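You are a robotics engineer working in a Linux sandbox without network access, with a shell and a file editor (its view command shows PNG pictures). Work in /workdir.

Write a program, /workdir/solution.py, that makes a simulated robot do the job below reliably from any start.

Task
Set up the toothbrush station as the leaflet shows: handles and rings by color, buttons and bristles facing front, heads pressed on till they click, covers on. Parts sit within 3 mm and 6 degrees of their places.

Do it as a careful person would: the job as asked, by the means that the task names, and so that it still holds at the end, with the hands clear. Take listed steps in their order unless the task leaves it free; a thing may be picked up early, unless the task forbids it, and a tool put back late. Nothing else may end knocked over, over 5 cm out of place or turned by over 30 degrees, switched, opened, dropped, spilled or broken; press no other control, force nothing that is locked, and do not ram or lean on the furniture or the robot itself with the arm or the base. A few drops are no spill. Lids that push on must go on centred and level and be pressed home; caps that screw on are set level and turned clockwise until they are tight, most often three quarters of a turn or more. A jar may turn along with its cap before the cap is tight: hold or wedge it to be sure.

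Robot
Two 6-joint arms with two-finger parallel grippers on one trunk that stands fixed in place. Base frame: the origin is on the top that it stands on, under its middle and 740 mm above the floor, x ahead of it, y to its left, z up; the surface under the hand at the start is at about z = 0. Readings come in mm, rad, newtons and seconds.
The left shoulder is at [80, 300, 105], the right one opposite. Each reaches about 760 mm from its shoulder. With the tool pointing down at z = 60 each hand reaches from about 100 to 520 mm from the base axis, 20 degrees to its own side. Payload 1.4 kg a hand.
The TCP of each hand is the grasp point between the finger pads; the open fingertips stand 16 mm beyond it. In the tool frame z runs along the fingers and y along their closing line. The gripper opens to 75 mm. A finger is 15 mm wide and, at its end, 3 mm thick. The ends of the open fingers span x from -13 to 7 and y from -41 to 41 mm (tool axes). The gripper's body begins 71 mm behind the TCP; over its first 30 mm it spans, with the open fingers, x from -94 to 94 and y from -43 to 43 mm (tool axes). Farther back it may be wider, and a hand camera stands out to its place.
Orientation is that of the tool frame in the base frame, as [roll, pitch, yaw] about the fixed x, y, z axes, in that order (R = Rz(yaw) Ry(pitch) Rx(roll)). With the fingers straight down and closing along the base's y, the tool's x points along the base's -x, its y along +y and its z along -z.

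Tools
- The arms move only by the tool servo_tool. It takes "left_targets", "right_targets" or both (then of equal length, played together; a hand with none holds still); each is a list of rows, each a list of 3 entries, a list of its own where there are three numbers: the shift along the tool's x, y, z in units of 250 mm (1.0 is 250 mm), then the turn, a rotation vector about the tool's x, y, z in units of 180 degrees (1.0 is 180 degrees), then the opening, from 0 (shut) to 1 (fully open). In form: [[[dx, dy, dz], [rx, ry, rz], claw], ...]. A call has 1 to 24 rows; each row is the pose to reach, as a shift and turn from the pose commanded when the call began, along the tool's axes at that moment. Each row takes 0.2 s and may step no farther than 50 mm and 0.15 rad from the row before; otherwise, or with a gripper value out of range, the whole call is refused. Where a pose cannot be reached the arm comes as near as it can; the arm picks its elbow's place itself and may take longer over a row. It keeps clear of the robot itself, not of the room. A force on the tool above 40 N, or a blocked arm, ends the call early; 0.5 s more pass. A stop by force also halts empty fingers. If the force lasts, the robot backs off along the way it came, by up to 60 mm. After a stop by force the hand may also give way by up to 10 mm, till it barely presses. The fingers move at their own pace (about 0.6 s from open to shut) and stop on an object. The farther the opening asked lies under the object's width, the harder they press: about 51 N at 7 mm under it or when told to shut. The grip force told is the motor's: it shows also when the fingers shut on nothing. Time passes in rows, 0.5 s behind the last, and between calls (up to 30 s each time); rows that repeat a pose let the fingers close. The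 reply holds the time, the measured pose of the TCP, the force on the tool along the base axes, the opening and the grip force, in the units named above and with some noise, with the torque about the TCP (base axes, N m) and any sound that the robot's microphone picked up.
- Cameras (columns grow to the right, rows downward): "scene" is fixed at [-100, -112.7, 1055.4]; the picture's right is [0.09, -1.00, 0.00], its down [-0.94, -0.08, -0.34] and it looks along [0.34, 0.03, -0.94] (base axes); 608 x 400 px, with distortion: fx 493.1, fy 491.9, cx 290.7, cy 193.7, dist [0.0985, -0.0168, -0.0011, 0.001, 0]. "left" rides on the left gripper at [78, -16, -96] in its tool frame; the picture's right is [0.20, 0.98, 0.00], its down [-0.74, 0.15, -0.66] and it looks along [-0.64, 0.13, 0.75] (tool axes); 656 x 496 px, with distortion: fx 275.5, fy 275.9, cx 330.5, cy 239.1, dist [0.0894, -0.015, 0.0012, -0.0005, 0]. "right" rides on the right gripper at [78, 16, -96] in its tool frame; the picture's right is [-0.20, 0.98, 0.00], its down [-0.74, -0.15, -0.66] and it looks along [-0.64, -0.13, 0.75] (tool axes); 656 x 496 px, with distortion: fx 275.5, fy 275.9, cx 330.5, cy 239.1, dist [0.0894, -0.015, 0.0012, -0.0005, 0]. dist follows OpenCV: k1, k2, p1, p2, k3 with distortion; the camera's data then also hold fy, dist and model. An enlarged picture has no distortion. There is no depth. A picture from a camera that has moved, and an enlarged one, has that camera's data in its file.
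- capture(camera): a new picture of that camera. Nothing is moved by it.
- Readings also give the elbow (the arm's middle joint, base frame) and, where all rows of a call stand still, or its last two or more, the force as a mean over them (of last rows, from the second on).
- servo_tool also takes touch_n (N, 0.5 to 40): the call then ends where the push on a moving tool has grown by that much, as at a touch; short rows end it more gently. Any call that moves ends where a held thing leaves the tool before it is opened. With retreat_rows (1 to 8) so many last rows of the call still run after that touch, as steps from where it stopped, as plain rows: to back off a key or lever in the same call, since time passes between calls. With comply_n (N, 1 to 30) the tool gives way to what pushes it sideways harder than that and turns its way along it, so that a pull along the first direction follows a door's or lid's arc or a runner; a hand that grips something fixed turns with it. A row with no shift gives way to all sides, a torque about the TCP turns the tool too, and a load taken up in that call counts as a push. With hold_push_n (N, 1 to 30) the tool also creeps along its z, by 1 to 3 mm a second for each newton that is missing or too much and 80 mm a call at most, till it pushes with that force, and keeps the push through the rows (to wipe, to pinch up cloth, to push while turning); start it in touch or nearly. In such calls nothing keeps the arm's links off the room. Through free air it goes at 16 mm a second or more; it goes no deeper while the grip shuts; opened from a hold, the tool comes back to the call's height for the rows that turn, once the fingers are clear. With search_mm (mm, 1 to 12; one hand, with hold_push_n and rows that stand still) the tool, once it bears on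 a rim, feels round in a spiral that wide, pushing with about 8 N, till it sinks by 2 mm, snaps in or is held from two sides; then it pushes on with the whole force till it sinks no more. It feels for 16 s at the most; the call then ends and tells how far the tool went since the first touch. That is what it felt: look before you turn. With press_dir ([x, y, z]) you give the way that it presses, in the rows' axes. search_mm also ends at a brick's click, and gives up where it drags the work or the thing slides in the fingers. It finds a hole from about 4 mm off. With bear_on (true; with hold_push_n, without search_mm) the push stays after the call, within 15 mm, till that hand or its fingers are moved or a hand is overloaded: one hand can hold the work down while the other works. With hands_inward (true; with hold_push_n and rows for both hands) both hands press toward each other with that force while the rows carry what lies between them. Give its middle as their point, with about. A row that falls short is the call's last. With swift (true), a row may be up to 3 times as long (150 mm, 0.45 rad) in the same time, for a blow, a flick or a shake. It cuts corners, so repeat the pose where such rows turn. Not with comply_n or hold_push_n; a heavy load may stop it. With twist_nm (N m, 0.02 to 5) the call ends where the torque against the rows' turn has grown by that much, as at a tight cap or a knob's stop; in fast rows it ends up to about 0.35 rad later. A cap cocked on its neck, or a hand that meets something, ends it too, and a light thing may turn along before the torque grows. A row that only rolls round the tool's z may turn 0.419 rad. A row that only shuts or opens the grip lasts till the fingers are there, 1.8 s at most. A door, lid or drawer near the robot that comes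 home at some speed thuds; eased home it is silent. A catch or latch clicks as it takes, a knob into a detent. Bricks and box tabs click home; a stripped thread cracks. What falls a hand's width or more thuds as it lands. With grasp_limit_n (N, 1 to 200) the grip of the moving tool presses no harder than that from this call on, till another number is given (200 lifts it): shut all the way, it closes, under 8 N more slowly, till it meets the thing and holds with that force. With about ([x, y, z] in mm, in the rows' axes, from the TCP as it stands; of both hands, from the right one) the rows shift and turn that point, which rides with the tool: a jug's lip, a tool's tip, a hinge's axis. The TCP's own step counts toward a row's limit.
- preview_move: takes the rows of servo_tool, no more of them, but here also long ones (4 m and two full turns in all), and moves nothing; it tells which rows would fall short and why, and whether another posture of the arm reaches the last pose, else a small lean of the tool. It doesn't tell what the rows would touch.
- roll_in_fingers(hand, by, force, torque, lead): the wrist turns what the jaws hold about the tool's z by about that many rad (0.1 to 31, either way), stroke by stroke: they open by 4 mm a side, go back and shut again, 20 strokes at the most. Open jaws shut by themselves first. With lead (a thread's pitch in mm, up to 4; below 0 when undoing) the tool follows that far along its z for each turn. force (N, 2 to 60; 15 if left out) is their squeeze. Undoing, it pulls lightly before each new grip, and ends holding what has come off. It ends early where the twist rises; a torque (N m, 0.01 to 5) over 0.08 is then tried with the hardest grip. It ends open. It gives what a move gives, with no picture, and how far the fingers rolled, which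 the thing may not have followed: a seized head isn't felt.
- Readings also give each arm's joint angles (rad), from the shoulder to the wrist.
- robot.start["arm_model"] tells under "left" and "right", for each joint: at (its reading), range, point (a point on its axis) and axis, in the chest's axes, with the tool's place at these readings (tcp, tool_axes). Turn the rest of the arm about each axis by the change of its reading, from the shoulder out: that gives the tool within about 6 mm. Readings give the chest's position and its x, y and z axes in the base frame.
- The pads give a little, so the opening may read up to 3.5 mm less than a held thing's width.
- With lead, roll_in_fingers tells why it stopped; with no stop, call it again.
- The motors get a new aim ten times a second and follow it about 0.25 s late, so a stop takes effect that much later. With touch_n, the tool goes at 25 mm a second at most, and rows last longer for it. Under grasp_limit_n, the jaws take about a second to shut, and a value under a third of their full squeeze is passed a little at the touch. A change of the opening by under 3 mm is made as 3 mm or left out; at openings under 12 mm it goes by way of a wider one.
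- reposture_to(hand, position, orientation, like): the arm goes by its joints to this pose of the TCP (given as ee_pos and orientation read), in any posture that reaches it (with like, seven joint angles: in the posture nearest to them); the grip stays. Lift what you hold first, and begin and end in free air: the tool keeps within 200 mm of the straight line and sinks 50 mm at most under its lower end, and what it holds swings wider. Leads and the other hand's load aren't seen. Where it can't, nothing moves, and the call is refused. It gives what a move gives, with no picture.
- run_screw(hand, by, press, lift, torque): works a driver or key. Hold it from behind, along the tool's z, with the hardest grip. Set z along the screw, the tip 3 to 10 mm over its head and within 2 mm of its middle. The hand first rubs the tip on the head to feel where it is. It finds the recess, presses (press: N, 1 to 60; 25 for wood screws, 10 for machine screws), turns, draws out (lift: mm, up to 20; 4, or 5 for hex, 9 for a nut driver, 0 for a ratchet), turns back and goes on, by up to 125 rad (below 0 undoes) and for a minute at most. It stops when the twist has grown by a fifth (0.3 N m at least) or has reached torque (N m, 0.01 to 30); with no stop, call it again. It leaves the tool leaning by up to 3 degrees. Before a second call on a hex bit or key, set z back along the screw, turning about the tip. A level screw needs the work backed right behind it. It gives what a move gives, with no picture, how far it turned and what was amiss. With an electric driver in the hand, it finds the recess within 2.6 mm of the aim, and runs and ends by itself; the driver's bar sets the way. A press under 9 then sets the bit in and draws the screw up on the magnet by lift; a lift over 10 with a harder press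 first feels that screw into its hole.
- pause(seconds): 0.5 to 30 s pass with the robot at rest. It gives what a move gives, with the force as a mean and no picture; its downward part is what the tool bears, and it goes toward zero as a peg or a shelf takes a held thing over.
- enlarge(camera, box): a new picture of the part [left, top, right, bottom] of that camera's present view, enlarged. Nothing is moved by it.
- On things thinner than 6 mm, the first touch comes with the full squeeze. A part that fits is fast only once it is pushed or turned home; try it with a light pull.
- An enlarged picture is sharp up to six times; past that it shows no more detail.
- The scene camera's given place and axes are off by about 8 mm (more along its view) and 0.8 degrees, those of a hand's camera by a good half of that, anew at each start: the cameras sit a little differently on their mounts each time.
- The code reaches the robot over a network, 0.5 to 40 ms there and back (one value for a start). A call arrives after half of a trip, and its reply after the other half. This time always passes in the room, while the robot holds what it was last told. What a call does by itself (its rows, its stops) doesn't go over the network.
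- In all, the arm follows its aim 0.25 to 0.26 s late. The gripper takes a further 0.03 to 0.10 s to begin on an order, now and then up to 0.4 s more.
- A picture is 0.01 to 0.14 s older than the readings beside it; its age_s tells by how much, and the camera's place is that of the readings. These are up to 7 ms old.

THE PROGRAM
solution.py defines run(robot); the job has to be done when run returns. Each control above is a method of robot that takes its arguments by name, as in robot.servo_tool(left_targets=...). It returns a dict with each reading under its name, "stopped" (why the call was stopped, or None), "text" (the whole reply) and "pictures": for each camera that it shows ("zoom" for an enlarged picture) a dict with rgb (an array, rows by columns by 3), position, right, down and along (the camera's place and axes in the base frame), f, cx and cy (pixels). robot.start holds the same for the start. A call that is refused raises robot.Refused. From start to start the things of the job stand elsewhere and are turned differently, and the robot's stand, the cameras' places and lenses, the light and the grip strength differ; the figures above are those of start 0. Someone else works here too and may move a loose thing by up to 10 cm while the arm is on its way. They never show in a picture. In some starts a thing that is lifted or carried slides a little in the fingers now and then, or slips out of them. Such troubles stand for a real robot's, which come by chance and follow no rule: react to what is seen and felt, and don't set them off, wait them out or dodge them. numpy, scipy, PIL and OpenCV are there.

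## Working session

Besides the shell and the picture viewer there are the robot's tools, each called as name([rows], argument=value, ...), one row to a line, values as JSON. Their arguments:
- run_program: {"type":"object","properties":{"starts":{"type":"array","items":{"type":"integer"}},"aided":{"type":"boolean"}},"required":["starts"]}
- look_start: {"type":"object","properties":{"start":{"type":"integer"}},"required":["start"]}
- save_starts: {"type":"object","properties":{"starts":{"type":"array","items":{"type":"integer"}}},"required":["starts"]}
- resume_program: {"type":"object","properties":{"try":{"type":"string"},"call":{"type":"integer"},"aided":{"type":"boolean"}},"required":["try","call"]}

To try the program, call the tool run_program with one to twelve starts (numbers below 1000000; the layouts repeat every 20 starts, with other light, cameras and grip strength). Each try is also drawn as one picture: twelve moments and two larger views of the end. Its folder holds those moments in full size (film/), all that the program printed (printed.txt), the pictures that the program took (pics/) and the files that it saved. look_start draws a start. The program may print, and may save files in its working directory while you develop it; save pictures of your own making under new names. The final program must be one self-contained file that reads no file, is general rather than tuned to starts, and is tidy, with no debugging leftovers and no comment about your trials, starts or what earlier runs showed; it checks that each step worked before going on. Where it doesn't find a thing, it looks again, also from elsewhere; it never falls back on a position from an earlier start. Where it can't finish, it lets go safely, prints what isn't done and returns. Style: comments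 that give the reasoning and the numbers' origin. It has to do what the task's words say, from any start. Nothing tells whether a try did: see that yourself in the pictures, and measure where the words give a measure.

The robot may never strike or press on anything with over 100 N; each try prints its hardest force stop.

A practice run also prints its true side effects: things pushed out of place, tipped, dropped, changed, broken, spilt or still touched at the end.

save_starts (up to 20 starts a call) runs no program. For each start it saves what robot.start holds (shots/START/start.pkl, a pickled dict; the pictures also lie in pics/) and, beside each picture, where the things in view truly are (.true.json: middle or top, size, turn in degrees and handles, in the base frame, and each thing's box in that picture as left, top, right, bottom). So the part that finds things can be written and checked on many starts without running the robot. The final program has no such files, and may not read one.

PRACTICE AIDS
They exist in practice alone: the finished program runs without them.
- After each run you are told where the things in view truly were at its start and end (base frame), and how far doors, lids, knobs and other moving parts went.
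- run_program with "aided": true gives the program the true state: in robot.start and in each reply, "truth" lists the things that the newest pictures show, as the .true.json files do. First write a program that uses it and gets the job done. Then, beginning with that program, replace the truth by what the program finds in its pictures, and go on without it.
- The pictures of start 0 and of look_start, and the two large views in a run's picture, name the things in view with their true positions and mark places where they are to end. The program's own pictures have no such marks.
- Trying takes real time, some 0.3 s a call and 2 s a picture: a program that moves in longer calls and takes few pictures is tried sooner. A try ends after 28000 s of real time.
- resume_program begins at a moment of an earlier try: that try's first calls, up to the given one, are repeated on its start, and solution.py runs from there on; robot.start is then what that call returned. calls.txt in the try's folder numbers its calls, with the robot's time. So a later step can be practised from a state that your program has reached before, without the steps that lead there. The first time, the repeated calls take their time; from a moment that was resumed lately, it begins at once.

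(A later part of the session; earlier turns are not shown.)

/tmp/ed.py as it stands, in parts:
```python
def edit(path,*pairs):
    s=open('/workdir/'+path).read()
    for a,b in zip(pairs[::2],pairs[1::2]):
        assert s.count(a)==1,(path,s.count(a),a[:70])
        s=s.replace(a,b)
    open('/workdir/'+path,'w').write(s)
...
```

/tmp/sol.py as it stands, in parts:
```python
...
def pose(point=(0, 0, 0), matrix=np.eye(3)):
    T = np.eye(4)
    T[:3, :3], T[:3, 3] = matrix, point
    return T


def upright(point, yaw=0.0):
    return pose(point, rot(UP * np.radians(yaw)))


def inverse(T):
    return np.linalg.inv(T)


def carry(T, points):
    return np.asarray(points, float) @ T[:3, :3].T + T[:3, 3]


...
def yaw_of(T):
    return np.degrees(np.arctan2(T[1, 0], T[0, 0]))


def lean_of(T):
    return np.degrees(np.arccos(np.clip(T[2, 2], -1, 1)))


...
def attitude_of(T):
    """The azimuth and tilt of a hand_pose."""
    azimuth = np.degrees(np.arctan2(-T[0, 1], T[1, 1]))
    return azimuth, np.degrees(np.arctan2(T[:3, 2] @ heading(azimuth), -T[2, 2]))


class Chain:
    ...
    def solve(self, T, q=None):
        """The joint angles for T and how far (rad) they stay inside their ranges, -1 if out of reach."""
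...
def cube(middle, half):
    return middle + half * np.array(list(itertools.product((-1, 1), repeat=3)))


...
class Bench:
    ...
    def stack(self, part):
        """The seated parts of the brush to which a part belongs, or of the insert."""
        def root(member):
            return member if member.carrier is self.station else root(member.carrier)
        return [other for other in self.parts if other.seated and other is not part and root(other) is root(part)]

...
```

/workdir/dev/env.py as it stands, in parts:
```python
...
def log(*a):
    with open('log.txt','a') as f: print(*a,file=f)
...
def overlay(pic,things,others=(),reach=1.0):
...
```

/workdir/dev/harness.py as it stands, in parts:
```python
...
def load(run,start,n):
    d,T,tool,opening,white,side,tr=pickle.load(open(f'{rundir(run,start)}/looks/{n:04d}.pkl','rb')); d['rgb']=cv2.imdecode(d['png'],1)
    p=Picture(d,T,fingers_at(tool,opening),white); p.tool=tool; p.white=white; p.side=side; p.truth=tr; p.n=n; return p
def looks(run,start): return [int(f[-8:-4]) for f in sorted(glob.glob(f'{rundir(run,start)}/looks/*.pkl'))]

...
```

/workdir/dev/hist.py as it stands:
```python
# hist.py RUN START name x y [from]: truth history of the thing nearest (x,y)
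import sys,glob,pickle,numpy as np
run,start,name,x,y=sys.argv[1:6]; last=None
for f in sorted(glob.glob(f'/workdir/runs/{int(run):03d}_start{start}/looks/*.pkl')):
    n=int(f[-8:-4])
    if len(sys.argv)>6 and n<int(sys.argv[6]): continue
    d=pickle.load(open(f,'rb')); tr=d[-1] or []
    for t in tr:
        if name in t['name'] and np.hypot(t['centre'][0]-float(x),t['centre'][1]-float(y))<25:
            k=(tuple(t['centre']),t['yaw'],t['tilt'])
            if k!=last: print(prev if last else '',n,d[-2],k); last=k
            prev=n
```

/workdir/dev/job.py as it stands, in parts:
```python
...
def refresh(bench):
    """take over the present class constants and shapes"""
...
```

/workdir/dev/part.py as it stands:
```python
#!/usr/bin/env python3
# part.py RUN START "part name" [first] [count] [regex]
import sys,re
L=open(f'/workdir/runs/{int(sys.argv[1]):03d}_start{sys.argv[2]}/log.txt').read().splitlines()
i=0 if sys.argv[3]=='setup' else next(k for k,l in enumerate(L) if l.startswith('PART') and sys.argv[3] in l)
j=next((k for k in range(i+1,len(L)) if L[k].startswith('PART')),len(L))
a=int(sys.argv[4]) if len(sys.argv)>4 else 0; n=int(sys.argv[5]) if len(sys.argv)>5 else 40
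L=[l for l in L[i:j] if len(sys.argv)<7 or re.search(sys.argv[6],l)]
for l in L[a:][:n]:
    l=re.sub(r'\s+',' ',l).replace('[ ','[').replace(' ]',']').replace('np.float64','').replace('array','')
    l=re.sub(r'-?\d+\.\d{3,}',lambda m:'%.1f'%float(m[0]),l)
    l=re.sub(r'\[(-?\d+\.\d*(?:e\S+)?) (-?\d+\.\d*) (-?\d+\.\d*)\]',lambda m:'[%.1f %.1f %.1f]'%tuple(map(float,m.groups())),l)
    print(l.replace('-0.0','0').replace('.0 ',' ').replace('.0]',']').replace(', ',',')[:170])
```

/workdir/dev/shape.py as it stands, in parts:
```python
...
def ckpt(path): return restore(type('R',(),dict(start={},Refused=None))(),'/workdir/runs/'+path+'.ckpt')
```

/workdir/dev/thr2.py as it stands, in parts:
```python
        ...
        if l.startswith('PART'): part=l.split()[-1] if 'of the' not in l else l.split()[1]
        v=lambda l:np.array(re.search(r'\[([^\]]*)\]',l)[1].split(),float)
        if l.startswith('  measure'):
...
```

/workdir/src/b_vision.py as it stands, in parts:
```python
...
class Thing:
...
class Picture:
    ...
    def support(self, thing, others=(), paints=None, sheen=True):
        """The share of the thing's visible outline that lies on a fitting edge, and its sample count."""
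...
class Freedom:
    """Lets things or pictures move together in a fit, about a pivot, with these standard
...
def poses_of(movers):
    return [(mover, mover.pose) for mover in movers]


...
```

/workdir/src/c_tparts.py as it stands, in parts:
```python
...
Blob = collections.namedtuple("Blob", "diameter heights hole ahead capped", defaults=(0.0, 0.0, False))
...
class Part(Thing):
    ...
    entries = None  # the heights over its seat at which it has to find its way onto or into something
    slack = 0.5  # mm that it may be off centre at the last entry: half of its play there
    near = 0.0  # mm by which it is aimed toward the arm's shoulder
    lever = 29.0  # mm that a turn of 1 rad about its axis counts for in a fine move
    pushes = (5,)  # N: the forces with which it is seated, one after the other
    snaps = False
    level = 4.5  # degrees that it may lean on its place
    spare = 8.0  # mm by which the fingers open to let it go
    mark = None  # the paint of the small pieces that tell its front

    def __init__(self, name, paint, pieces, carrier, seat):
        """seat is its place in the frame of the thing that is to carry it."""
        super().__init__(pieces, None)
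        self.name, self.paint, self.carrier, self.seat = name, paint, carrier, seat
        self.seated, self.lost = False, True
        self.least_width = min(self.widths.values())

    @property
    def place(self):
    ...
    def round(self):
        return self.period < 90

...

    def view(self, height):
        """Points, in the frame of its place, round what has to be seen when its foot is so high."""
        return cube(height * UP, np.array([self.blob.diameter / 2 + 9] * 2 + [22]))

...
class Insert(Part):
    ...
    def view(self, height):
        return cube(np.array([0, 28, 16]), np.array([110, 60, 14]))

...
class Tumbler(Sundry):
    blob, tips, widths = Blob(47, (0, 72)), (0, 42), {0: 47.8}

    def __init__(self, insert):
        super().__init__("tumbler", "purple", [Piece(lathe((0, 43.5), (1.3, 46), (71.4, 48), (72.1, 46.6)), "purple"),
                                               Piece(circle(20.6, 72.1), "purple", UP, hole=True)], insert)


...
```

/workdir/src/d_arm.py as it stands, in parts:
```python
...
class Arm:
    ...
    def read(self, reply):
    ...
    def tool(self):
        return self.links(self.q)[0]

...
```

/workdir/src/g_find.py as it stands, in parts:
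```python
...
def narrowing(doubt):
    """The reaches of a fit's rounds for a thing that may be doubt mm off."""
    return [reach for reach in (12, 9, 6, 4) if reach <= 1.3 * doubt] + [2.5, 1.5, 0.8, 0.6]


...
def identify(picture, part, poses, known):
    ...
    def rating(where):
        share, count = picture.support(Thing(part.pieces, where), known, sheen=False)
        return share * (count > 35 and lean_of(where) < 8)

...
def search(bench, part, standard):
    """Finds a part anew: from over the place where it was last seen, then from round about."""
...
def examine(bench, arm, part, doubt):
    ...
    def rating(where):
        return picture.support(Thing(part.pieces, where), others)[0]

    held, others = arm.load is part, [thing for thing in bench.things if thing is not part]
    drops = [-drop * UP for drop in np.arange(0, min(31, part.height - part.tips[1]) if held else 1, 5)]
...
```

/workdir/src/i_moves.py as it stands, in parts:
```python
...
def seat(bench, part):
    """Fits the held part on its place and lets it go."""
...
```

```bash
cd /workdir; sed -i 's/\brestore(/put_back(/' src/b_vision.py src/g_find.py src/i_moves.py; grep -n "put_back" src/*.py | cut -c1-100; for s in 0 11 14 15 16 17 18 19 2 5 6 9; do echo -n "$s: "; python3 dev/part.py 32 $s setup 0 300 '^gripped' | cut -c9-13 | tr '\n' ' '; echo; done; python3 dev/build.py /tmp/sol.py; python3 dev/part.py 32 14 tumbler 0 30 'examine|TROUBLE|gone|scan|restage|gripped|round' ; python3 dev/part.py 32 17 tumbler 0 30 'examine|TROUBLE|gone|scan|restage|gripped|round'
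```

```text
src/b_vision.py:285:def put_back(poses):
src/g_find.py:82:        put_back(begun)
src/g_find.py:99:    put_back(max(trials, key=first)[1])
src/i_moves.py:302:        put_back(begun)
src/i_moves.py:318:    put_back(poses if seen > 0.4 else begun)
0: 56 [3 
11: 64.3  56 [2 
14: 56 [2 56 [2 
15: 55.9  
16: 64.2  64.2  55.9  55.9  
17: 64 [2 55.9  
18: 64 [3 55.9  
19: 55.9  
2: 64.2  64.1  64.2  56.2  55.9  55.9  55.9  
5: 56 [3 56 [2 
6: 56 [2 
9: 55.8  
2387 lines; too long: [1153]
unused in view {'height'}
unused globals []
 restage right tumbler 7.8 ((90.0),(34.0)) [259 107.8 4] -30.0
 round 1 of 1 [-1.4 -2.2 1.2] [0.5 -0.2 0] [-1.4 -2.2 1.2] 0.2 855
 examine tumbler [309.2 -503.7 6] -121.8 0.8 moved [-0.2 -0.1 0.2] [-0.2 0 1.8] 0.87 False 856
 examine tumbler [307.7 -503.6 5.9] -122.5 0.9 moved [-1.5 0.2 -0.1] [0.1 0.3 -0.7] 0.86 True 860
 gripped 47 [0.2 0.1 -0.2] ((-32.4),(33.9)) 65.8
 examine tumbler [306.6 -501.9 47.7] -122.7 0.9 moved [-0.1 0.7 2] [-0.3 -0.8 -0.2] 0.72 True 865
 round 0 of 0 [0 0 0] [0 0 0] [0 0 0] 0 868
 examine tumbler [256.3 109.6 49.4] -30 2.2 moved [0.9 0.8 -0.4] [1.5 -1.3 -0.1] 0.84 True 869
 round 5 of 7 [1.2 0.1 -0.3] [-0.6 0.5 -0.4] [-1.2 -4.4 0.1] 0 879
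 examine tumbler [260.7 103.4 4.1] -134.7 0.7 moved [0.9 -4 -0.1] [-0.3 -0.6 0.5] 0.16 True 880
 TROUBLE the tumbler isn't where it was 880
 round 4 of 4 [1.7 -0.8 2] [-0.1 0.4 -0.1] [0 0 0] 0 883
 scan tumbler [274.47 185.91] 0.89 (([289.81,186.86,5.41]),-108) 884
 round 2 of 2 [1.7 -0.6 2.3] [-0.2 -0.1 0.1] [1.7 -0.6 2.3] 1.2 887
 examine tumbler [289 188.2 5.1] -122 0.2 moved [-0.8 0.2 0.1] [-0.1 0.1 0.6] 0.87 True 888
 examine tumbler [289.3 188 4.1] -121.9 0.8 moved [0.2 -0.2 -0.9] [0.1 0.7 0.2] 0.8 True 891
 gripped 47 [-0.6 -0.2 0] ((-31.8),(37.9)) 65.8
 examine tumbler [287.8 188.7 47.9] -122 1.2 moved [-1.3 0.3 1.2] [-0.1 0.3 -0.1] 0.92 False 897
 round 5 of 6 [0.7 -1.5 -0.5] [-0.1 -0.1 -0.4] [0 0 0] 1 900
 round 4 of 5 [0.2 0.1 -0.3] [-0.1 0.5 -0.3] [0 0 0] 0 903
 examine tumbler [272.7 1.4 46.8] -179.5 1.1 moved [0.4 0.4 0] [0 -0.5 0] 0.86 True 904
 restage right tumbler 7.8 ((90.0),(34.0)) [237 118.7 4] -30.0
 round 1 of 1 [-1.2 0.3 2.5] [0.2 -0.4 0] [-1.2 0.3 2.5] 0.1 886
 examine tumbler [216 -573.5 3.6] -148.7 0.8 moved [-0.3 0.2 0.6] [-0.5 0.2 2.2] 0.67 True 887
 examine tumbler [215.7 -573.1 3.4] -149 0.8 moved [-0.3 0.4 -0.3] [0.4 0.3 -0.3] 0.55 True 890
 TROUBLE the tumbler isn't where it was 891
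 round 0 of 0 [0 0 0] [0 0 0] [0 0 0] 0 895
 scan tumbler [213.56 -568.5] 0.65 (([216.07,-573.44,2.49]),-162) 896
 restage right tumbler 7.6 ((90.0),(34.0)) [237 118.7 4] -30.0
 round 1 of 1 [-1.8 0.6 0.8] [0.4 -0.3 0] [-1.8 0.6 0.8] 0.2 899
 examine tumbler [216.3 -573.1 3.1] -175.3 0.6 moved [0.1 0.4 0.6] [-0.3 0.1 1.5] 0.7 True 900
 examine tumbler [216.5 -578.7 0] -175.5 0.6 moved [0.3 -5.6 -3.1] [-0.1 0 -0.3] 0.49 True 903
 TROUBLE the tumbler isn't where it was 904
 round 0 of 0 [0 0 0] [0 0 0] [0 0 0] 0 908
 scan tumbler [217.74 -570.79] 0.65 (([216.78,-573.98,2.73]),-155) 909
 restage right tumbler 7.6 ((90.0),(34.0)) [237 118.7 4] -30.0
 round 1 of 1 [-1 0.6 1.4] [0.3 -0.5 0] [-1 0.6 1.4] 0.1 912
 examine tumbler [216.4 -573.8 3] -129.9 0.7 moved [-0.4 0.2 0.3] [-0.5 0 -4.9] 0.72 True 913
 examine tumbler [215.4 -572.7 2.1] -130 0.7 moved [-1 1.1 -1] [0.6 0.4 -0.1] 0.66 True 916
 gripped 46.6 [0.4 0.9 0.7] ((-40.5),(33.8)) 65.8
 examine tumbler [214.1 -571.9 43.3] -130 1.3 moved [-0.1 -0.1 0.3] [0.2 0.5 0] 0.81 True 920
 round 0 of 0 [0 0 0] [0 0 0] [0 0 0] 0 923
 examine tumbler [238.6 116.8 42.2] -30.5 2.4 moved [0.4 0.5 0.6] [2.6 -2.2 0] 0.83 True 924
 round 6 of 6 [0.8 0.5 -0.1] [-0.5 0.1 -0.5] [2.4 0.9 0.1] 1.1 934
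 examine tumbler [242.4 125.2 4.4] -132.6 0.5 moved [-0.1 0.2 0.1] [0 0.1 2.3] 0.94 False 935
 examine tumbler [242.3 125.7 3.5] -132.2 1.2 moved [-0.1 0.5 -0.9] [0.6 0.6 0.4] 0.87 False 938
 gripped 46.9 [-0.3 0.2 -0.3] ((-42.2),(37.8)) 65.8
 examine tumbler [239.8 127.4 46.2] -132.5 1.7 moved [-1.5 0.4 1.4] [0.2 0.3 -0.1] 0.92 False 943
 round 4 of 5 [0.8 -1.1 -1] [-0.2 -0.1 -0.7] [0 0 0] 0 946
 round 5 of 7 [0.4 0.6 0.5] [-0.4 0.5 -0.5] [0 0 0] 0 949
 examine tumbler [272.2 12.8 46.7] 178.5 0.9 moved [-0.2 1.1 0.3] [0.6 0.2 -0.1] 0.82 True 950
```

```bash
cd /workdir; cat > /tmp/t.py <<'E'
exec(open('/workdir/dev/env.py').read())
ims=[]
for n,T in ((890,upright([215.7,-573.1,3.4],0)),(903,upright([216.3,-573.1,3.1],0))):
    p=load(32,17,n); b=ckpt('032_start17/p16'); part=b.parts[17]
    seen=Thing(part.pieces,T)
    fit([(p,seen)],[Freedom(seen,(3,3,2),(.8,.8,4))],narrowing(3),[])
    print(seen.pose[:3,3],p.support(seen,[]),[t for t in p.truth if 'tumbler' in t['name']])
    ims.append(overlay(p,[seen]))
cv2.imwrite('v/a.png',np.hstack(ims))
E
python3 /tmp/t.py
```

```text
[ 215.94 -572.99    3.35] (0.5464578409891491, 175) [{'name': 'rinsing tumbler', 'centre': [234.0, -569.0, 36.0], 'size': [48.0, 48.0, 72.0], 'yaw': 62.0, 'tilt': 0, 'foot_top_z': [0.0, 72.0]}]
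[ 215.63 -572.86    1.59] (0.4742262999215514, 176) [{'name': 'rinsing tumbler', 'centre': [234.0, -569.0, 36.0], 'size': [48.0, 48.0, 72.0], 'yaw': 62.0, 'tilt': 0, 'foot_top_z': [0.0, 72.0]}]
```

View /workdir/v/a.png

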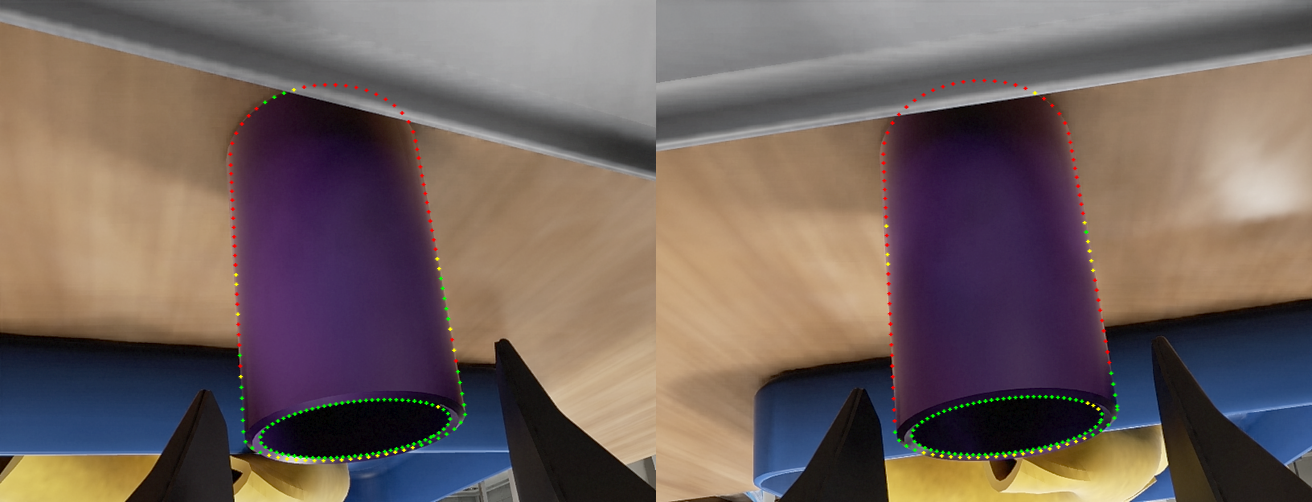

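```bash
cd /workdir; cat > /tmp/e.py <<'E'
exec(open('/workdir/dev/ed.py').read())
edit('src/c_tparts.py','''    mark = None  # the paint of the small pieces that tell its front
''','''    mark = None  # the paint of the small pieces that tell its front
    plain = 1.0  # the share of its outline that can be expected to show in its paint
''','''    blob, tips, widths = Blob(47, (0, 72)), (0, 42), {0: 47.8}
''','''    blob, tips, widths = Blob(47, (0, 72)), (0, 42), {0: 47.8}
    plain = 0.8  # its glossy flanks mirror the table
''','''    def view(self, height):
        return cube(np.array([0, 28, 16]), np.array([110, 60, 14]))''','''    def view(self, height):
        """Its whole length, with the fence and the bar."""
        return cube(np.array([0, 28, 11 + height]), np.array([110, 60, 14]))''')
edit('src/g_find.py','''        return share * (count > 35 and lean_of(where) < 8)''','''        return share / part.plain * (count > 35 and lean_of(where) < 8)''',
'''        return picture.support(Thing(part.pieces, where), others)[0]

    held''','''        return picture.support(Thing(part.pieces, where), others)[0] / part.plain

    held''')
E
python3 /tmp/e.py; grep -n "\.view(" src/i_moves.py src/j_job.py | grep part.view; python3 dev/build.py /tmp/sol.py; awk 'length>120' /tmp/sol.py; python3 dev/part.py 32 9 toothpaste 0 200 'measure|thread|press|TRUTH|TROUBLE|askew|plan' | tail -14; grep -n "STOP" -B6 -A6 runs/032_start9/log.txt | cut -c1-200
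```

```text
src/i_moves.py:269:    picture = arm.look(np.vstack([cube(middle - 20 * UP, 45), carry(part.place, part.view(0))]))
src/i_moves.py:366:            place = carry(part.place, part.view(part.entries[0] - 10))
src/i_moves.py:376:    arm, points = bench.left, carry(part.place, part.view(entry))
src/i_moves.py:436:    return np.vstack([extent(part.pieces, part.pose, 8), carry(part.place, part.view(0))])
2390 lines; too long: [1156]
unused globals []
        plate = np.vstack([slab((11.4, 4.4), (45.2, 64.9), 1.4, (0, 0.5)), slab((8.5, 1.5), (43.8, 66.3), 0.1, (0, 0.5))])
        pieces += [Piece(facing_front(lathe((1.7, 2.95), (10.8, 2.95), at=(3.22 * column, 62.9 - 3.25 * row), count=12)),
        body = np.vstack([slab((20, 23), (0, 27.5), 4.6), slab((18.5, 21.5), (29.25,), 3.9), slab((15, 18), (30,), 2.6)])
        super().__init__(head.name.replace("head", "cover"), "sky", [Piece(body, "dull sky")], head, pose([0, -3.5, 39.8]))
        pieces += [Piece(circle(diameter / 2, 16, (x, 0)), "teal", UP, hole=True) for x, diameter in self.POCKETS.values()]
                 for azimuth in range(-60, 91, 25) for reach, height, tilt in ((240, 210, 12), (300, 300, 45), (420, 260, 36))]
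        return (trial for trial in trials if (trial > low + 0.05).all() and (trial < high - 0.05).all() and trial[2] > 0.5)
                and not lens.hidden(way, []).any() and not lens.hidden(cube(middle, np.array([6, 6, 12])), blockers).any())
                yield abs(abs(aslant) - 45) / 40 + abs(distance - 260) / 200 + abs(rise - 22) / 50 + abs(turn) / 250, [T]
 plan 3.1 ((90.0),(38.0)) ((-88.9),(38.0))
 measure [2.8 -2.8 23.3] [-0.8 -1.2 -1.1] moved [-0.2 0 0.9] [0.3 -1.4 -0.4] [0.4 0.9 -1.2] [0 0 0] [[0.94,0.85],[0.86,0.86]] 1404
 measure [0.6 -0.1 14] [-1.4 -0.2 -0.2] moved [-0.2 0.2 -0.1] [-0.2 0.1 0.8] [-0.6 0.1 -0.3] [0 0 0] [[0.94,0.92],[0.68,0.79]] 1410
 thread 11.5 0.5 0 [1.7 7.7] [-0.7 2 0.3]
 press 5 [1.2 -0.8 -1.6] [0 -0.7 5.1] 37.5 False
 measure [1.1 -0.9 -1] [0.1 -0.3 0] moved [-0.3 0.1 0.2] [0.2 0.2 0] [0.2 0.1 -1.2] [0 0 0] [[0.89,0.79],[0.74,0.86]] 1416
 askew 0.0
 measure [0.7 -0.6 -1.5] [0.3 -0.8 -0.6] moved [0.3 -0.3 -0.4] [-0.1 -2.1 -0.5] [0 -0.1 -0.4] [0 0.1 0] [[0.89,0.77],[0.83,0.89]] 1421
 TRUTH [('station',263,-51,18,-178,0),('insert',261,-21,20,-178,0),('toothpaste',254,-20,59,2,0)]
344-  thread 18.2 1.3 0 [ 2.4 13.3] [-1.4 -0.2 -0.4]
345-  press 8 [ 1.11 -4.08  4.36] [ 1.8 -1.1  8.1] 10.8 False
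346-  press 8 [-1.06 -2.12  3.76] [ 2.9 -1.8 11.9] 10.8 False
347-  press 14 [-0.3  -3.64  1.71] [ 1.5 -1.3 16.7] 10.8 False
348-  press 19 [ 1.07 -6.06 -2.96] [ 0.6 -0.1 20.4] 10.8 False
349-  press 24 [ 0.89 -7.44 -8.92] [ 3.2 -2.7 23.7] 10.8 False
350:   STOP call 676 left stopped in row 4 (left hand): the arm was blocked; the commanded pose is now the measured one [366.16 -80.22 171.86] [-1.2  0.6  2.6]
351-  press 29 [ 0.1  -4.12 -1.5 ] [-1.2  0.6  2.6] 10.8 True
352-  measure [-0.28 -0.25  0.29] [ 2.38 -0.37  0.19] moved [ 1.3 -0.2 -0.5] [-1.1 -0.9  0.7] [ 1.  -0.2  0.5] [ 0.  0. -0.] [[0.7, 0.97], [0.78, 0.98]] 678
353-  askew -0.5
354-  measure [-0.26  0.23  0.48] [ 3.9  -0.72 -1.04] moved [-0.1 -2.2  0.1] [ 0.3 -0.7 -0.4] [-0.2  1.6  0.1] [-0.  0.  0.] [[0.81, 0.45], [0.83, 0.98]] 683
355-  measure [-0.29 -0.17  0.5 ] [ 1.63 -0.9   0.29] moved [-0.  -1.5  0.1] [0.4 0.4 0.1] [-0.1  2.   0.1] [-0.  0. -0.] [[0.85, 0.9], [0.8, 0.97]] 683
356-DONE head of the blue brush None
```

```bash
cd /workdir; python3 dev/hist.py 32 9 toothpaste 254 -20 1400; python3 dev/part.py 32 9 floss 0 200 | cut -c1-150 | sed -n '14,75p'
```

```text
 1402 left ((252.0, -19.0, 84.0), 1.0, 1)
1405 1410 left ((254.0, -21.0, 74.0), 2.0, 1)
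1411 1416 left ((254.0, -20.0, 59.0), 2.0, 1)
1417 1421 left ((254.0, -20.0, 59.0), 2.0, 0)
1510 1512 left ((254.0, -20.0, 59.0), 3.0, 0)
1526 1528 left ((255.0, -22.0, 59.0), 3.0, 0)
1528 1530 left ((255.0, -22.0, 59.0), 2.0, 0)
1567 1571 left ((255.0, -23.0, 59.0), 2.0, 0)
1575 1577 left ((255.0, -23.0, 59.0), 3.0, 0)
1651 1655 left ((255.0, -24.0, 59.0), 7.0, 0)
 gripped 36.6 [3.2 -2.5 1.7] ((-45.0),(37.1)) 56
 examine floss [279.6 129.9 48.3] -135 2.2 moved [-0.2 0 -0.1] [0 0.2 0] 0.96 False 1466
 post ((1.89),([135.03,-128.4 ,113.96]),((46.0),(44.0)))
 round 9 of 9 [-2.5 -1.1 -2.6] [-0.7 -0.3 0.8] [0 0 0] 0.3 1470
 watch [-0.2 -3.8 -0.4] 0.95 1471
 round 5 of 9 [1.5 2.7 1.1] [0.3 0 -1.4] [0 0 0] 0 1473
 examine floss [198.9 -22.9 39.2] 178.6 1.7 moved [0.1 0.5 0.2] [0 -0.4 -0.1] 0.95 False 1474
 measure [7.8 -2.8 21.1] [-0.7 -1.4 -2.8] moved [0.2 0 -0.3] [1.8 -3.5 -2.4] [0.1 -0.9 -0.5] [0 0 0] [[0.95,0.48],[0.86,0.72]] 1475
 measure [7.8 0.1 20.3] [0.5 -1.8 -1.7] moved [0.4 0.3 0.6] [2 -4 -2.7] [7 5.8 -3.3] [0 0 0] [[0.75,0.87],[0.84,0.42]] 1475
 measure [7.8 -0.4 20.5] [-0.2 -2.4 -2.2] moved [0.1 0.7 0.4] [1.9 -4 -2.7] [5.8 4.8 -2.8] [0 0 0] [[0.93,0.78],[0.84,0.42]] 1475
 measure [7.8 -1.7 20.7] [-0.8 -1.1 -1.9] moved [0.1 0 -0.2] [2 -3.7 -2.5] [0 0 0] [0 0 0] [[0.95],[0.84]] 1475
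 measure [0.9 -6.7 16.1] [-0.5 -1.4 0.3] moved [-0.1 0 -0.2] [0 4.4 2.1] [0 -0.2 -0.1] [[0.88],[0.77]] 1481
 measure [1.2 -5.1 13.1] [-0.8 -1.6 0.2] moved [0 0 -0.2] [-0.1 0.7 0.3] [0 0 0] [[0.89],[0.91]] 1485
 measure [1.2 -5.1 13.2] [-1.1 -1.3 -0.3] moved [0 0 -0.2] [-0.1 0.1 -0.1] [0 0 0] [[0.88],[0.91]] 1489
 measure [1.4 -3.9 14.7] [-1 -1.4 -0.2] moved [-0.4 0 -0.8] [0.3 0.2 0.1] [0 0 0] [[0.76],[0.92]] 1493
 thread 11.5 0.5 0 [4.4 4.1] [1.1 -0.5 2.4]
 press 5 [1.1 -5 2.5] [0.3 1.4 7.4] 36.6 False
 measure [1.3 -3 2.5] [-0.6 -0.4 -0.2] moved [-0.3 -0.1 0.7] [-0.4 -1.1 -0.3] [0 0 0] [[0.77],[0.63]] 1498
 measure [0.7 -4.6 14.2] [-0.1 -0.2 0.2] moved [0.2 0.1 -0.3] [0.8 1.3 0.2] [0 -0.1 0] [[0.82],[0.9]] 1503
 measure [3.4 -0.6 14.7] [0.7 -0.9 -0.3] moved [0.1 0 -0.3] [-0.3 -0.1 -0.3] [0 0 0] [[0.89],[0.89]] 1507
 measure [0.4 -1.1 14.7] [0.3 -0.1 -0.2] moved [0.1 0 -0.1] [-0.1 -0.1 0.3] [0 0 0] [[0.91],[0.91]] 1510
 thread 11.5 0.5 0 [0.9 13.6] [-2.3 2.8 2.4]
 measure [-0.1 2 13.2] [1.4 -0.1 0.1] moved [0.1 0 0.7] [-0.3 -0.1 0] [0 0 0] [[0.93],[0.94]] 1512
 thread 11.5 0.5 0 [2.1 13.] [-0.9 1.3 1.4]
 measure [-0.3 2.4 13.1] [1.9 0 -0.6] moved [0 0 0.1] [0.1 0 0] [0 0 0] [[0.92],[0.89]] 1514
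 measure [0 -1.4 13] [1.3 -0.1 -0.3] moved [0 0 0.2] [0.4 0.4 -0.2] [0 0 0] [[0.94],[0.91]] 1518
 thread 11.5 1.3 0 [0.8 12.6] [0.2 1 2]
 measure [0 -0.3 12.9] [2 -0.6 0.1] moved [0 0.1 0] [0 -0.1 0.2] [0 0 0] [[0.91],[0.92]] 1520
 thread 11.5 1.3 0 [0.6 12.9] [-1.8 1.3 1.9]
 measure [-0.1 -0.2 13] [2.2 -0.4 -0.4] moved [0.1 0.1 -0.1] [-0.4 -0.1 -0.1] [0 0 0] [[0.91],[0.91]] 1522
 measure [1 -0.3 14] [2.4 -1.2 0.5] moved [0.1 0 -0.1] [0.1 0.1 -0.2] [0 0 0] [[0.88],[0.9]] 1526
 thread 11.5 0.5 1.2 [0.8 11.7] [-0.4 3.1 3.1]
 measure [0.2 -1.2 11.4] [2.1 0.1 0.5] moved [0.2 -0.3 0.3] [-0.6 1 0] [0 0 0] [[0.73],[0.92]] 1528
 thread 11.5 0.5 1.2 [2.6 11.4] [-0.3 2.2 1.8]
 measure [1.2 3.6 11.9] [3.2 -0.6 0.4] moved [-0.3 0.2 0.2] [-0.7 0 0.2] [0 0 0] [[0.87],[0.89]] 1530
 measure [-0.9 -0.9 12.9] [0.2 -0.1 0.1] moved [-0.1 0.1 0.2] [0.3 0.3 -0.2] [0 0 0] [[0.9],[0.79]] 1535
 thread 11.5 0.5 -1.2 [1.2 12.6] [-0.9 1.8 2.3]
 measure [-0.9 -0.6 12.9] [0.7 -0.2 0.2] moved [0.1 0.1 -0.1] [0 0.1 0.2] [0 0 0] [[0.92],[0.78]] 1537
 thread 11.5 0.5 -1.2 [1.4 12.9] [-0.6 1.7 1.3]
 measure [-0.9 -0.3 12.9] [0.9 -0.1 -0.1] moved [0.1 -0.1 0] [-0.3 -0.1 -0.1] [0 0 0] [[0.92],[0.79]] 1539
 measure [1.3 -4.7 13.6] [0.2 -0.6 0.1] moved [0.1 0 -0.1] [0.4 0.3 -0.1] [0 0 0] [[0.96],[0.77]] 1543
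 measure [1 -4 14.1] [0.3 -0.4 -0.1] moved [0 0 -0.1] [0.5 0.3 0.2] [0 0 0] [[0.82],[0.77]] 1547
 measure [1.5 -4.1 14.1] [0.4 -0.7 0.4] moved [0.1 0 -0.1] [0.1 -0.1 0.2] [0 0 0] [[0.86],[0.77]] 1551
 measure [1.4 -4 14.2] [0.5 -0.7 0.4] moved [0.1 0 -0.1] [0.1 0 -0.1] [0 0 0] [[0.85],[0.76]] 1555
 thread 11.5 2.6 0 [3.6 12.9] [-1.3 1.7 2.8]
 measure [1.2 -4 13] [0.3 -0.8 0.4] moved [0.1 -0.1 -0.2] [-0.2 0.3 -0.1] [0 0 0] [[0.96],[0.8]] 1557
 thread 11.5 2.6 0 [4.2 12.9] [-1.5 3 2.2]
 measure [1 -4.2 13.1] [0.2 -0.6 -0.1] moved [0 0 -0.1] [-0.2 0 0.1] [0 0 0] [[0.94],[0.78]] 1559
 measure [1.1 -4 13.3] [-0.2 -1.1 0.1] moved [0 0 0] [0.4 -0.1 -0.1] [0 0 0] [[0.91],[0.77]] 1563
 measure [0.9 -4.2 13.3] [-0.2 -1.4 -0.3] moved [0 0 -0.2] [0.3 0.2 0.1] [0 0 0] [[0.83],[0.77]] 1567
 measure [1.2 -4.4 13.4] [-0.7 -0.7 0.2] moved [0.1 0 -0.1] [-0.5 -0.3 -0.1] [0 0 0] [[0.9],[0.78]] 1571
 measure [1.3 -4.7 13.3] [-0.8 -1.1 0.7] moved [0 0 0] [0.9 0.4 0.1] [0 0 0] [[0.89],[0.75]] 1575
 thread 11.5 -1.2 0 [5.4 11.3] [0.6 4.9 4.9]
 measure [1.1 -4.9 11.8] [-0.1 -1.4 0] moved [0 0 -0.2] [1.2 0.5 0] [0 0 0] [[0.75],[0.78]] 1577
 post ((1.79),([155.25,-173.68,113.84]),((20.3),(44.0)))
 round 8 of 11 [-1.1 1 1.3] [0.1 -0.6 0.5] [0 0 0] 0 1580
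 watch [-0.1 -1.1 0.5] 0.91 1581
 round 6 of 7 [2.4 5.2 0.5] [0.1 0 -1.6] [0 0 0] 0 1583
 examine floss [210.8 -20 36.5] 179.2 0.6 moved [0 -0.2 0.5] [-1.3 -0.1 0] 0.94 False 1584
 measure [-4 -5.8 18.8] [0.1 -0.3 -1.8] moved [0.2 -0.1 -0.2] [1.5 -2.8 -1.9] [0.1 -0.8 0.8] [0 0 0] [[0.94,0.64],[0.82,0.92]] 1585
 measure [-0.1 0.7 11.2] [-0.7 -0.1 1.2] moved [-1.4 -0.1 -0.6] [0.6 0.4 0] [0.2 0.4 1.4] [0 0 -0.1] [[0.4,0.25],[0.8,0.93]] 1591
 measure [-0.2 0.2 11.1] [-1.2 0.4 2] moved [-1.1 -0.1 -1.4] [0.9 0.7 0.2] [-2.2 -2 4.2] [0 0 0] [[0.41,0.47],[0.83,0.88]] 1591
```

```bash
cd /workdir; python3 dev/part.py 32 9 floss 0 200 'plan|TROUBLE|TRUTH|restage' ; python3 dev/hist.py 32 9 station 263 -51 1400; cat dev/show.py; python3 dev/show.py 32 9 2 656 1473 1476 1583 1586
```

```text
 restage right floss 7.1 ((90.0),(38.0)) [281 125.4 4] -30.0
 plan 3.19 ((90.0),(38.0)) ((-88.9),(37.9))
 TRUTH [('station',263,-51,18,-178,0),('pot',201,-26,33,44,0)]
 1400 right ((263.0, -51.0, 18.0), -178.0, 0)
#!/usr/bin/env python3
# show.py RUN START cols width n1 n2 ...   (upright)
exec(open('/workdir/dev/env.py').read())
from plot import *
run,start,cols,w=sys.argv[1:5]; w=int(w); ims=[]; al=looks(run,start); ns=[]
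for a in sys.argv[5:]:
    lo,hi=(a.split('-')*2)[:2]; ns+=[n for n in al if int(lo)<=n<=int(hi)]
for n in ns:
    p=load(run,start,n); im=cv2.resize(overlay(p,[]),(w,w*496//656),interpolation=cv2.INTER_AREA)[::-1,::-1].copy(); cv2.putText(im,f'{n} {p.side[0]}',(5,20),0,.6,(0,255,255),2); ims.append(im)
grid(ims,int(cols)); print(ns)
[1473, 1476, 1583, 1586]
```

View /workdir/v/a.png

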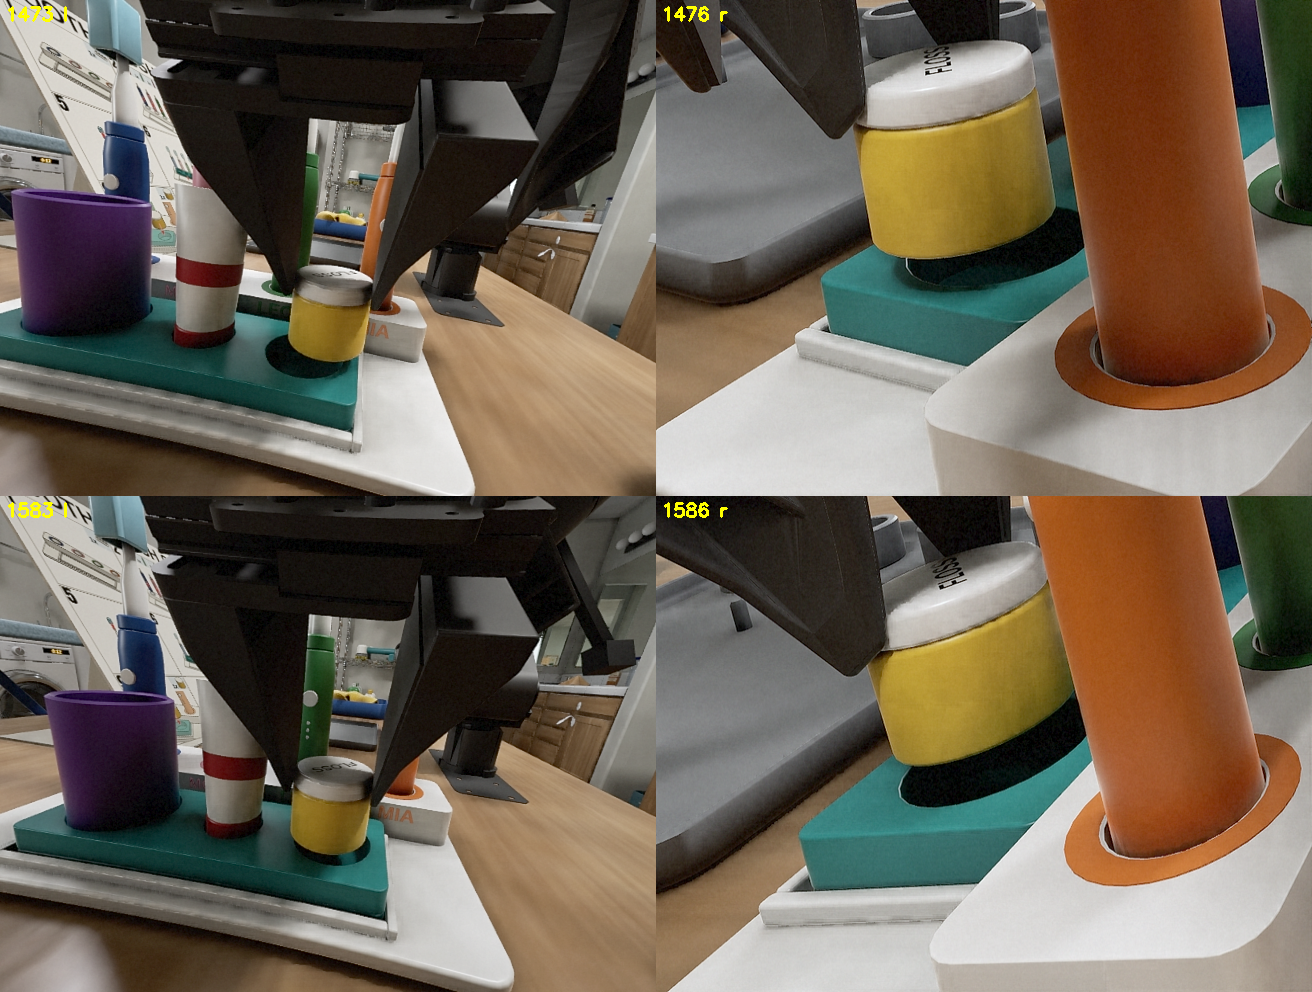

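```bash
cd /workdir; sed -n '1481,1497p;1541,1556p' runs/032_start9/calls.txt | cut -c1-260; cat > /tmp/t.py <<'E'
exec(open('/workdir/dev/env.py').read())
b=ckpt('032_start9/p18'); arm=b.left
for n in (1475,1481,1485,1489,1493,1503,1507,1510,1543,1547,1551,1555):
    p=load(32,9,n); q,m=arm.chain.solve(p.tool,None)
    print(n,p.tool[:3,3],attitude_of(p.tool),q,round(m,2),[(t['centre'],t['tilt']) for t in p.truth if 'floss' in t['name']])
print(arm.band, arm.chain.limits.T)
E
python3 /tmp/t.py
```

```text
1481 1726.8 s enlarge
1482 1728.5 s servo_tool
1483 1730.0 s servo_tool
1484 1731.6 s servo_tool
1485 1731.6 s enlarge
1486 1733.3 s servo_tool
1487 1734.8 s servo_tool
1488 1736.3 s servo_tool
1489 1736.4 s enlarge
1490 1738.0 s servo_tool
1491 1739.4 s servo_tool
1492 1740.7 s servo_tool
1493 1740.7 s enlarge
1494 1742.6 s servo_tool
1495 1743.7 s servo_tool
1496 1745.0 s servo_tool
1497 1746.0 s servo_tool
1541 1789.8 s servo_tool
1542 1791.1 s servo_tool
1543 1791.1 s enlarge
1544 1792.6 s servo_tool
1545 1794.0 s servo_tool
1546 1795.3 s servo_tool
1547 1795.3 s enlarge
1548 1796.8 s servo_tool
1549 1798.2 s servo_tool
1550 1799.5 s servo_tool
1551 1799.5 s enlarge
1552 1801.0 s servo_tool
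1553 1802.3 s servo_tool
1554 1803.7 s servo_tool
1555 1803.7 s enlarge
1556 1805.6 s servo_tool
1475 [200.32 -10.87  78.24] (np.float64(-91.37145688910418), np.float64(37.55690912300681)) [ 1.03 -0.07  2.15  0.49  1.22 -0.45] 0.9 [([192.0, -23.0, 54.0], 1)]
1481 [208.52 -13.17  68.18] (np.float64(-89.71223559045734), np.float64(38.577846782678584)) [ 1.01 -0.05  2.19  0.41  1.22 -0.44] 0.87 [([200.0, -21.0, 47.0], 1)]
1485 [208.69 -11.25  67.07] (np.float64(-89.58241665132842), np.float64(38.56554742025924)) [ 1.01 -0.05  2.19  0.41  1.21 -0.44] 0.86 [([200.0, -24.0, 44.0], 1)]
1489 [208.56 -10.76  67.36] (np.float64(-90.16392888271096), np.float64(38.629944061695554)) [ 1.01 -0.05  2.19  0.41  1.21 -0.45] 0.86 [([200.0, -24.0, 44.0], 1)]
1493 [208.03 -12.31  67.92] (np.float64(-90.1397286765803), np.float64(39.07555510245341)) [ 1.01 -0.05  2.2   0.41  1.21 -0.44] 0.86 [([200.0, -25.0, 44.0], 3)]
1503 [207.47 -11.85  67.47] (np.float64(-89.58855788999291), np.float64(40.51141521712014)) [ 1.01 -0.08  2.24  0.36  1.22 -0.43] 0.82 [([201.0, -24.0, 44.0], 0)]
1507 [206.37 -14.19  68.  ] (np.float64(-90.22430034684761), np.float64(41.357046705202265)) [ 1.01 -0.08  2.24  0.35  1.19 -0.43] 0.82 [([198.0, -28.0, 45.0], 1)]
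1510 [208.56 -13.99  67.58] (np.float64(-90.08169349179929), np.float64(41.19992672121444)) [ 1.01 -0.07  2.24  0.34  1.21 -0.44] 0.82 [([201.0, -28.0, 45.0], 1)]
1543 [207.04 -10.75  68.  ] (np.float64(-89.64208893737482), np.float64(36.144625027524334)) [ 1.04 -0.05  2.17  0.45  1.28 -0.44] 0.88 [([201.0, -25.0, 45.0], 3)]
1547 [207.27 -11.21  68.25] (np.float64(-89.70532435386222), np.float64(36.34828733216096)) [ 1.04 -0.05  2.17  0.45  1.28 -0.44] 0.88 [([201.0, -26.0, 45.0], 3)]
1551 [207.23 -10.82  68.19] (np.float64(-89.27789833967803), np.float64(36.284780650872364)) [ 1.04 -0.05  2.17  0.45  1.28 -0.43] 0.88 [([200.0, -26.0, 45.0], 3)]
1555 [207.32 -11.05  68.48] (np.float64(-89.19543314820487), np.float64(36.385523890947326)) [ 1.04 -0.05  2.17  0.44  1.28 -0.43] 0.88 [([201.0, -26.0, 45.0], 3)]
[[-0.01 -0.03 -0.03 -0.05 -0.04 -0.  ]
 [ 0.02  0.01  0.02 -0.    0.01  0.02]] [[-2.58 -1.54  0.03 -1.54  0.03 -2.06]
 [ 3.02  2.06  3.05  1.54  3.11  2.06]]
```

```bash
cd /workdir; cat > dev/und.py <<'E'
exec(open('/workdir/dev/env.py').read())
import re
res=collections.defaultdict(list)
idx=int(sys.argv[1]); key={19:'floss',18:'toothpaste'}[idx]
for start in sys.argv[2].split(','):
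    b=ckpt(f'032_start{start}/p{idx-1}'); refresh(b); part=b.parts[idx]; ins=b.parts[16]; stack=b.stack(part)
    L=open(f'runs/032_start{start}/log.txt').read().split('PART '+key)[1].split('PART')[0].splitlines()
    ns=[]
    for l in L:
        if l.startswith('  measure'):
            v=np.array(re.search(r'\[([^\]]*)\]',l)[1].split(),float); n=int(l.split()[-1])
            if 12<v[2]<30 and n not in [m for m,_ in ns]: ns.append((n,v))
    al=looks(32,start); base=poses_of(stack)
    for n,v in ns[:4]:
        out=[]
        for both in (2,1):
          for under in (stack,[ins]):
            put_back(base)
            ps=[load(32,start,n)]
            if both==2:
                if n+1 not in al: out.append(None); continue
                ps.append(load(32,start,n+1)); ps[1].hand+=ps[0].hand
            tr={t['name']:t for t in ps[0].truth}
            f=next(t for k,t in tr.items() if key in k); I=next(t for k,t in tr.items() if 'insert' in k)
            true=carry(inverse(upright(np.array(I['centre'])-[0,0,8],I['yaw'])@part.seat),np.array(f['centre'])-[0,0,part.height/2])
            true=rot(UP*np.radians(yaw_of(part.seat)))@true
            part.pose=upright(carry(ins.pose@pose(part.seat[:3,3]),v),yaw_of(ins.pose))
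            fr=[Freedom(part,3,2)]+[Freedom([p]+([part] if i==0 else []),3,0.4,part.pose[:3,3]) for i,p in enumerate(ps)]+[Freedom(stack,0.3,(1,1,2),stack[0].pose[:3,3])]
            fit([(p,t) for p in ps for t in [part]+under],fr,narrowing(5),b.things)
            e=carry(inverse(ins.pose@pose(part.seat[:3,3])),part.pose[:3,3])-true
            out.append(e); res[both,len(under)>1].append(e)
        print(start,n,true.round(1),*[None if e is None else e.round(1) for e in out])
for k,e in res.items(): print(k,np.mean(e,0),np.std(e,0))
E
timeout 560 python3 dev/und.py 19 9,16,17,0,14,15,18,19,5,6
```

```text
9 1475 [ 9.5 -0.4 20.5] [-1.7 -0.4  0.1] [ 0.2  0.9 -0.2] [-1.8 -1.1  0.2] [ 0.3 -4.   2.3]
9 1481 [ 1.5 -2.1 13.5] None None [-0.8 -7.8  2.6] [-0.5 -8.2  2.9]
9 1485 [ 1.6  0.9 10.5] None None [-0.4 -6.   2.4] [-0.1 -4.6  1.6]
9 1489 [ 1.6  0.9 10.5] None None [-0.4 -6.3  2.2] [-0.3 -5.1  2. ]
16 1116 [ 0.5  0.  24.5] [-1.  -1.4  1.6] [-1.  -0.4  0.9] [-0.5 -3.6  2.4] [-0.3 -4.2  3. ]
16 1120 [ 1.5  1.  12.5] [-2.2 -2.   1. ] [-1.3 -2.   0.9] [-1.2 -5.7  3.4] [-1.  -5.2  3.2]
16 1123 [ 1.5  1.  13.5] [-1.4 -1.8  0.7] [-0.5 -1.7  0.5] [-0.3 -5.4  3.1] [-0.1 -4.6  2.5]
16 1132 [ 2.5  1.  12.5] [-2.2 -1.7  1.1] [-0.8 -1.4  0.9] [-0.7 -5.7  3.8] [-0.5 -4.2  2.8]
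17 1203 [-2.5  2.  28.5] [-0.6 -1.1 -0.3] [-0.7 -0.3 -0.3] [-0.3 -0.8 -0.4] [ 1.2 -2.5  0.9]
17 1209 [ 0.5 -0.  14.5] None None [ 2.6 -3.7  1.9] [ 2.4 -3.4  1.7]
17 1212 [-1.5  1.  14.5] None None [ 2.  -3.1  1.2] [ 1.8 -2.7  1. ]
17 1214 [-1.5  2.  13.5] None None [ 2.1 -3.4  2.1] [ 2.1 -3.2  2.1]
0 1156 [ 1.5  0.9 27.5] [-1.8 -1.1  1.6] [-1.4 -0.4  0.8] [-1.  -4.1  2.6] [-0.8 -4.   2.6]
0 1159 [ 1.5  0.9 14.5] [-1.8 -1.8  0.9] [-1.5 -2.1  0.8] [-1.4 -6.5  3.3] [-1.2 -5.5  2.7]
14 1078 [ 0.5 -0.1 27.5] [-0.8  0.4  0.5] [-0.5  0.7  0.3] [-0.8 -2.4  1.3] [-0.6 -3.6  2.4]
14 1081 [ 0.5 -1.1 13.5] [-1.8 -0.7  0.6] [-1.2 -0.8  0.9] [-0.7 -3.3  2.5] [-0.7 -4.2  2.9]
14 1084 [ 0.5 -0.1 13.5] [-0.9 -0.8  0.6] [-0.7 -0.7  0.7] [-0.  -3.9  2.7] [ 0.  -3.9  2.6]
15 1287 [ 0.8  3.9 26.5] [-1.8 -0.3 -0.1] [-1.1  0.2  0.1] [-0.5 -4.   2.2] [-0.4 -4.4  2.5]
15 1293 [ 1.6  0.8 14.5] [-2.1 -1.3  0.2] [-1.2 -1.3  0.4] [-0.5 -5.8  3. ] [-0.4 -5.4  2.6]
18 1096 [-1.5  0.  23.5] [ 0.2 -0.6  0.6] [ 0.2 -0.3  0.7] [ 1.4 -1.7  0.6] [ 2.6 -3.2  1.7]
18 1100 [-1.4 -1.  13.5] [-0.4 -0.8  0.1] [-0.4 -0.7  0.1] [ 2.2 -4.1  1.8] [ 2.  -3.6  1.5]
18 1105 [-0.5  0.1 14.5] [ 0.3 -0.7 -0.2] [ 0.4 -0.7 -0.2] [ 3.  -3.5  1.3] [ 2.7 -3.1  1.1]
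18 1115 [ 0.5  1.1 13.5] [-0.3 -1.   0.1] [-0.2 -1.   0.1] [ 2.3 -3.8  1.6] [ 2.1 -3.4  1.4]
19 1173 [ 1.6  2.9 27.5] [-0.6 -1.   0.8] [-0.7 -0.5  0.9] [-0.3 -2.5  1.2] [-0.1 -3.3  1.8]
19 1176 [ 0.5  1.  13.5] [-0.5 -2.   0.2] [-0.3 -1.5  0.3] [-0.  -5.5  1.9] [ 0.2 -4.3  1.3]
19 1184 [ 0.5  1.  12.5] [-0.8 -1.5  0.8] [-0.6 -1.6  0.8] [-0.2 -4.9  2.5] [-0.1 -4.5  2.3]
19 1189 [ 1.5 -0.1 12.5] [-1.  -1.9  1.2] [-0.8 -2.   1.1] [-0.5 -5.1  2.8] [-0.4 -4.9  2.6]
5 1242 [-0.5  1.1 25.5] [-0.1  0.1 -0.2] [-0.1  0.1  0.2] [ 1.1 -1.  -0.2] [ 2.7 -2.9  1.1]
5 1248 [-2.5 -0.  14.5] [-1.7  0.1  0.4] [-0.8 -0.1  0.5] [ 1.5 -2.7  1.8] [ 1.9 -3.1  2.1]
5 1252 [ 1.5  0.1 13.5] [-1.4  0.1  0.5] [-0.9 -0.2  0.4] [ 1.4 -2.5  1.5] [ 1.7 -2.8  1.8]
6 1419 [ 0.4  3.1 27.5] [-1.  -1.6  1. ] [-1.1 -1.8  1.3] [-0.4 -3.4  1.6] [-0.3 -4.5  2.5]
6 1424 [-0.5  1.1 13.5] [-0.1 -1.3  1. ] [-0.1 -1.2  1. ] [ 0.4 -5.4  3.3] [ 0.5 -5.1  3.1]
6 1429 [ 0.5  1.1 13.5] [-0.3 -1.3  0.7] [-0.2 -1.4  0.7] [ 0.3 -5.2  2.9] [ 0.3 -4.9  2.7]
(2, True) [-1.02 -1.02  0.58] [0.73 0.68 0.51]
(2, False) [-0.64 -0.82  0.53] [0.5  0.8  0.43]
(1, True) [ 0.23 -4.05  2.03] [1.26 1.67 1.01]
(1, False) [ 0.5  -4.13  2.15] [1.22 1.09 0.66]
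```

```bash
cd /workdir; cat > /tmp/t.py <<'E'
exec(open('/workdir/dev/env.py').read())
ims=[]
for start,n,v in ((16,1123,[0,-.8,14.4]),(0,1159,[0,-1,15])):
    b=ckpt(f'032_start{start}/p18'); refresh(b); part=b.parts[19]; ins=b.parts[16]; stack=b.stack(part)
    ps=[load(32,start,n),load(32,start,n+1)]; ps[1].hand+=ps[0].hand
    part.pose=upright(carry(ins.pose@pose(part.seat[:3,3]),v),yaw_of(ins.pose))
    fr=[Freedom(part,3,2)]+[Freedom([p]+([part] if i==0 else []),3,0.4,part.pose[:3,3]) for i,p in enumerate(ps)]+[Freedom(stack,0.3,(1,1,2),stack[0].pose[:3,3])]
    fit([(p,t) for p in ps for t in [part,ins]],fr,narrowing(5),b.things)
    ims.append(np.hstack([overlay(p,[part,ins],b.things)[::-1,::-1] for p in ps]))
cv2.imwrite('v/a.png',np.vstack(ims))
E
python3 /tmp/t.py
```

```text
(no output)
```

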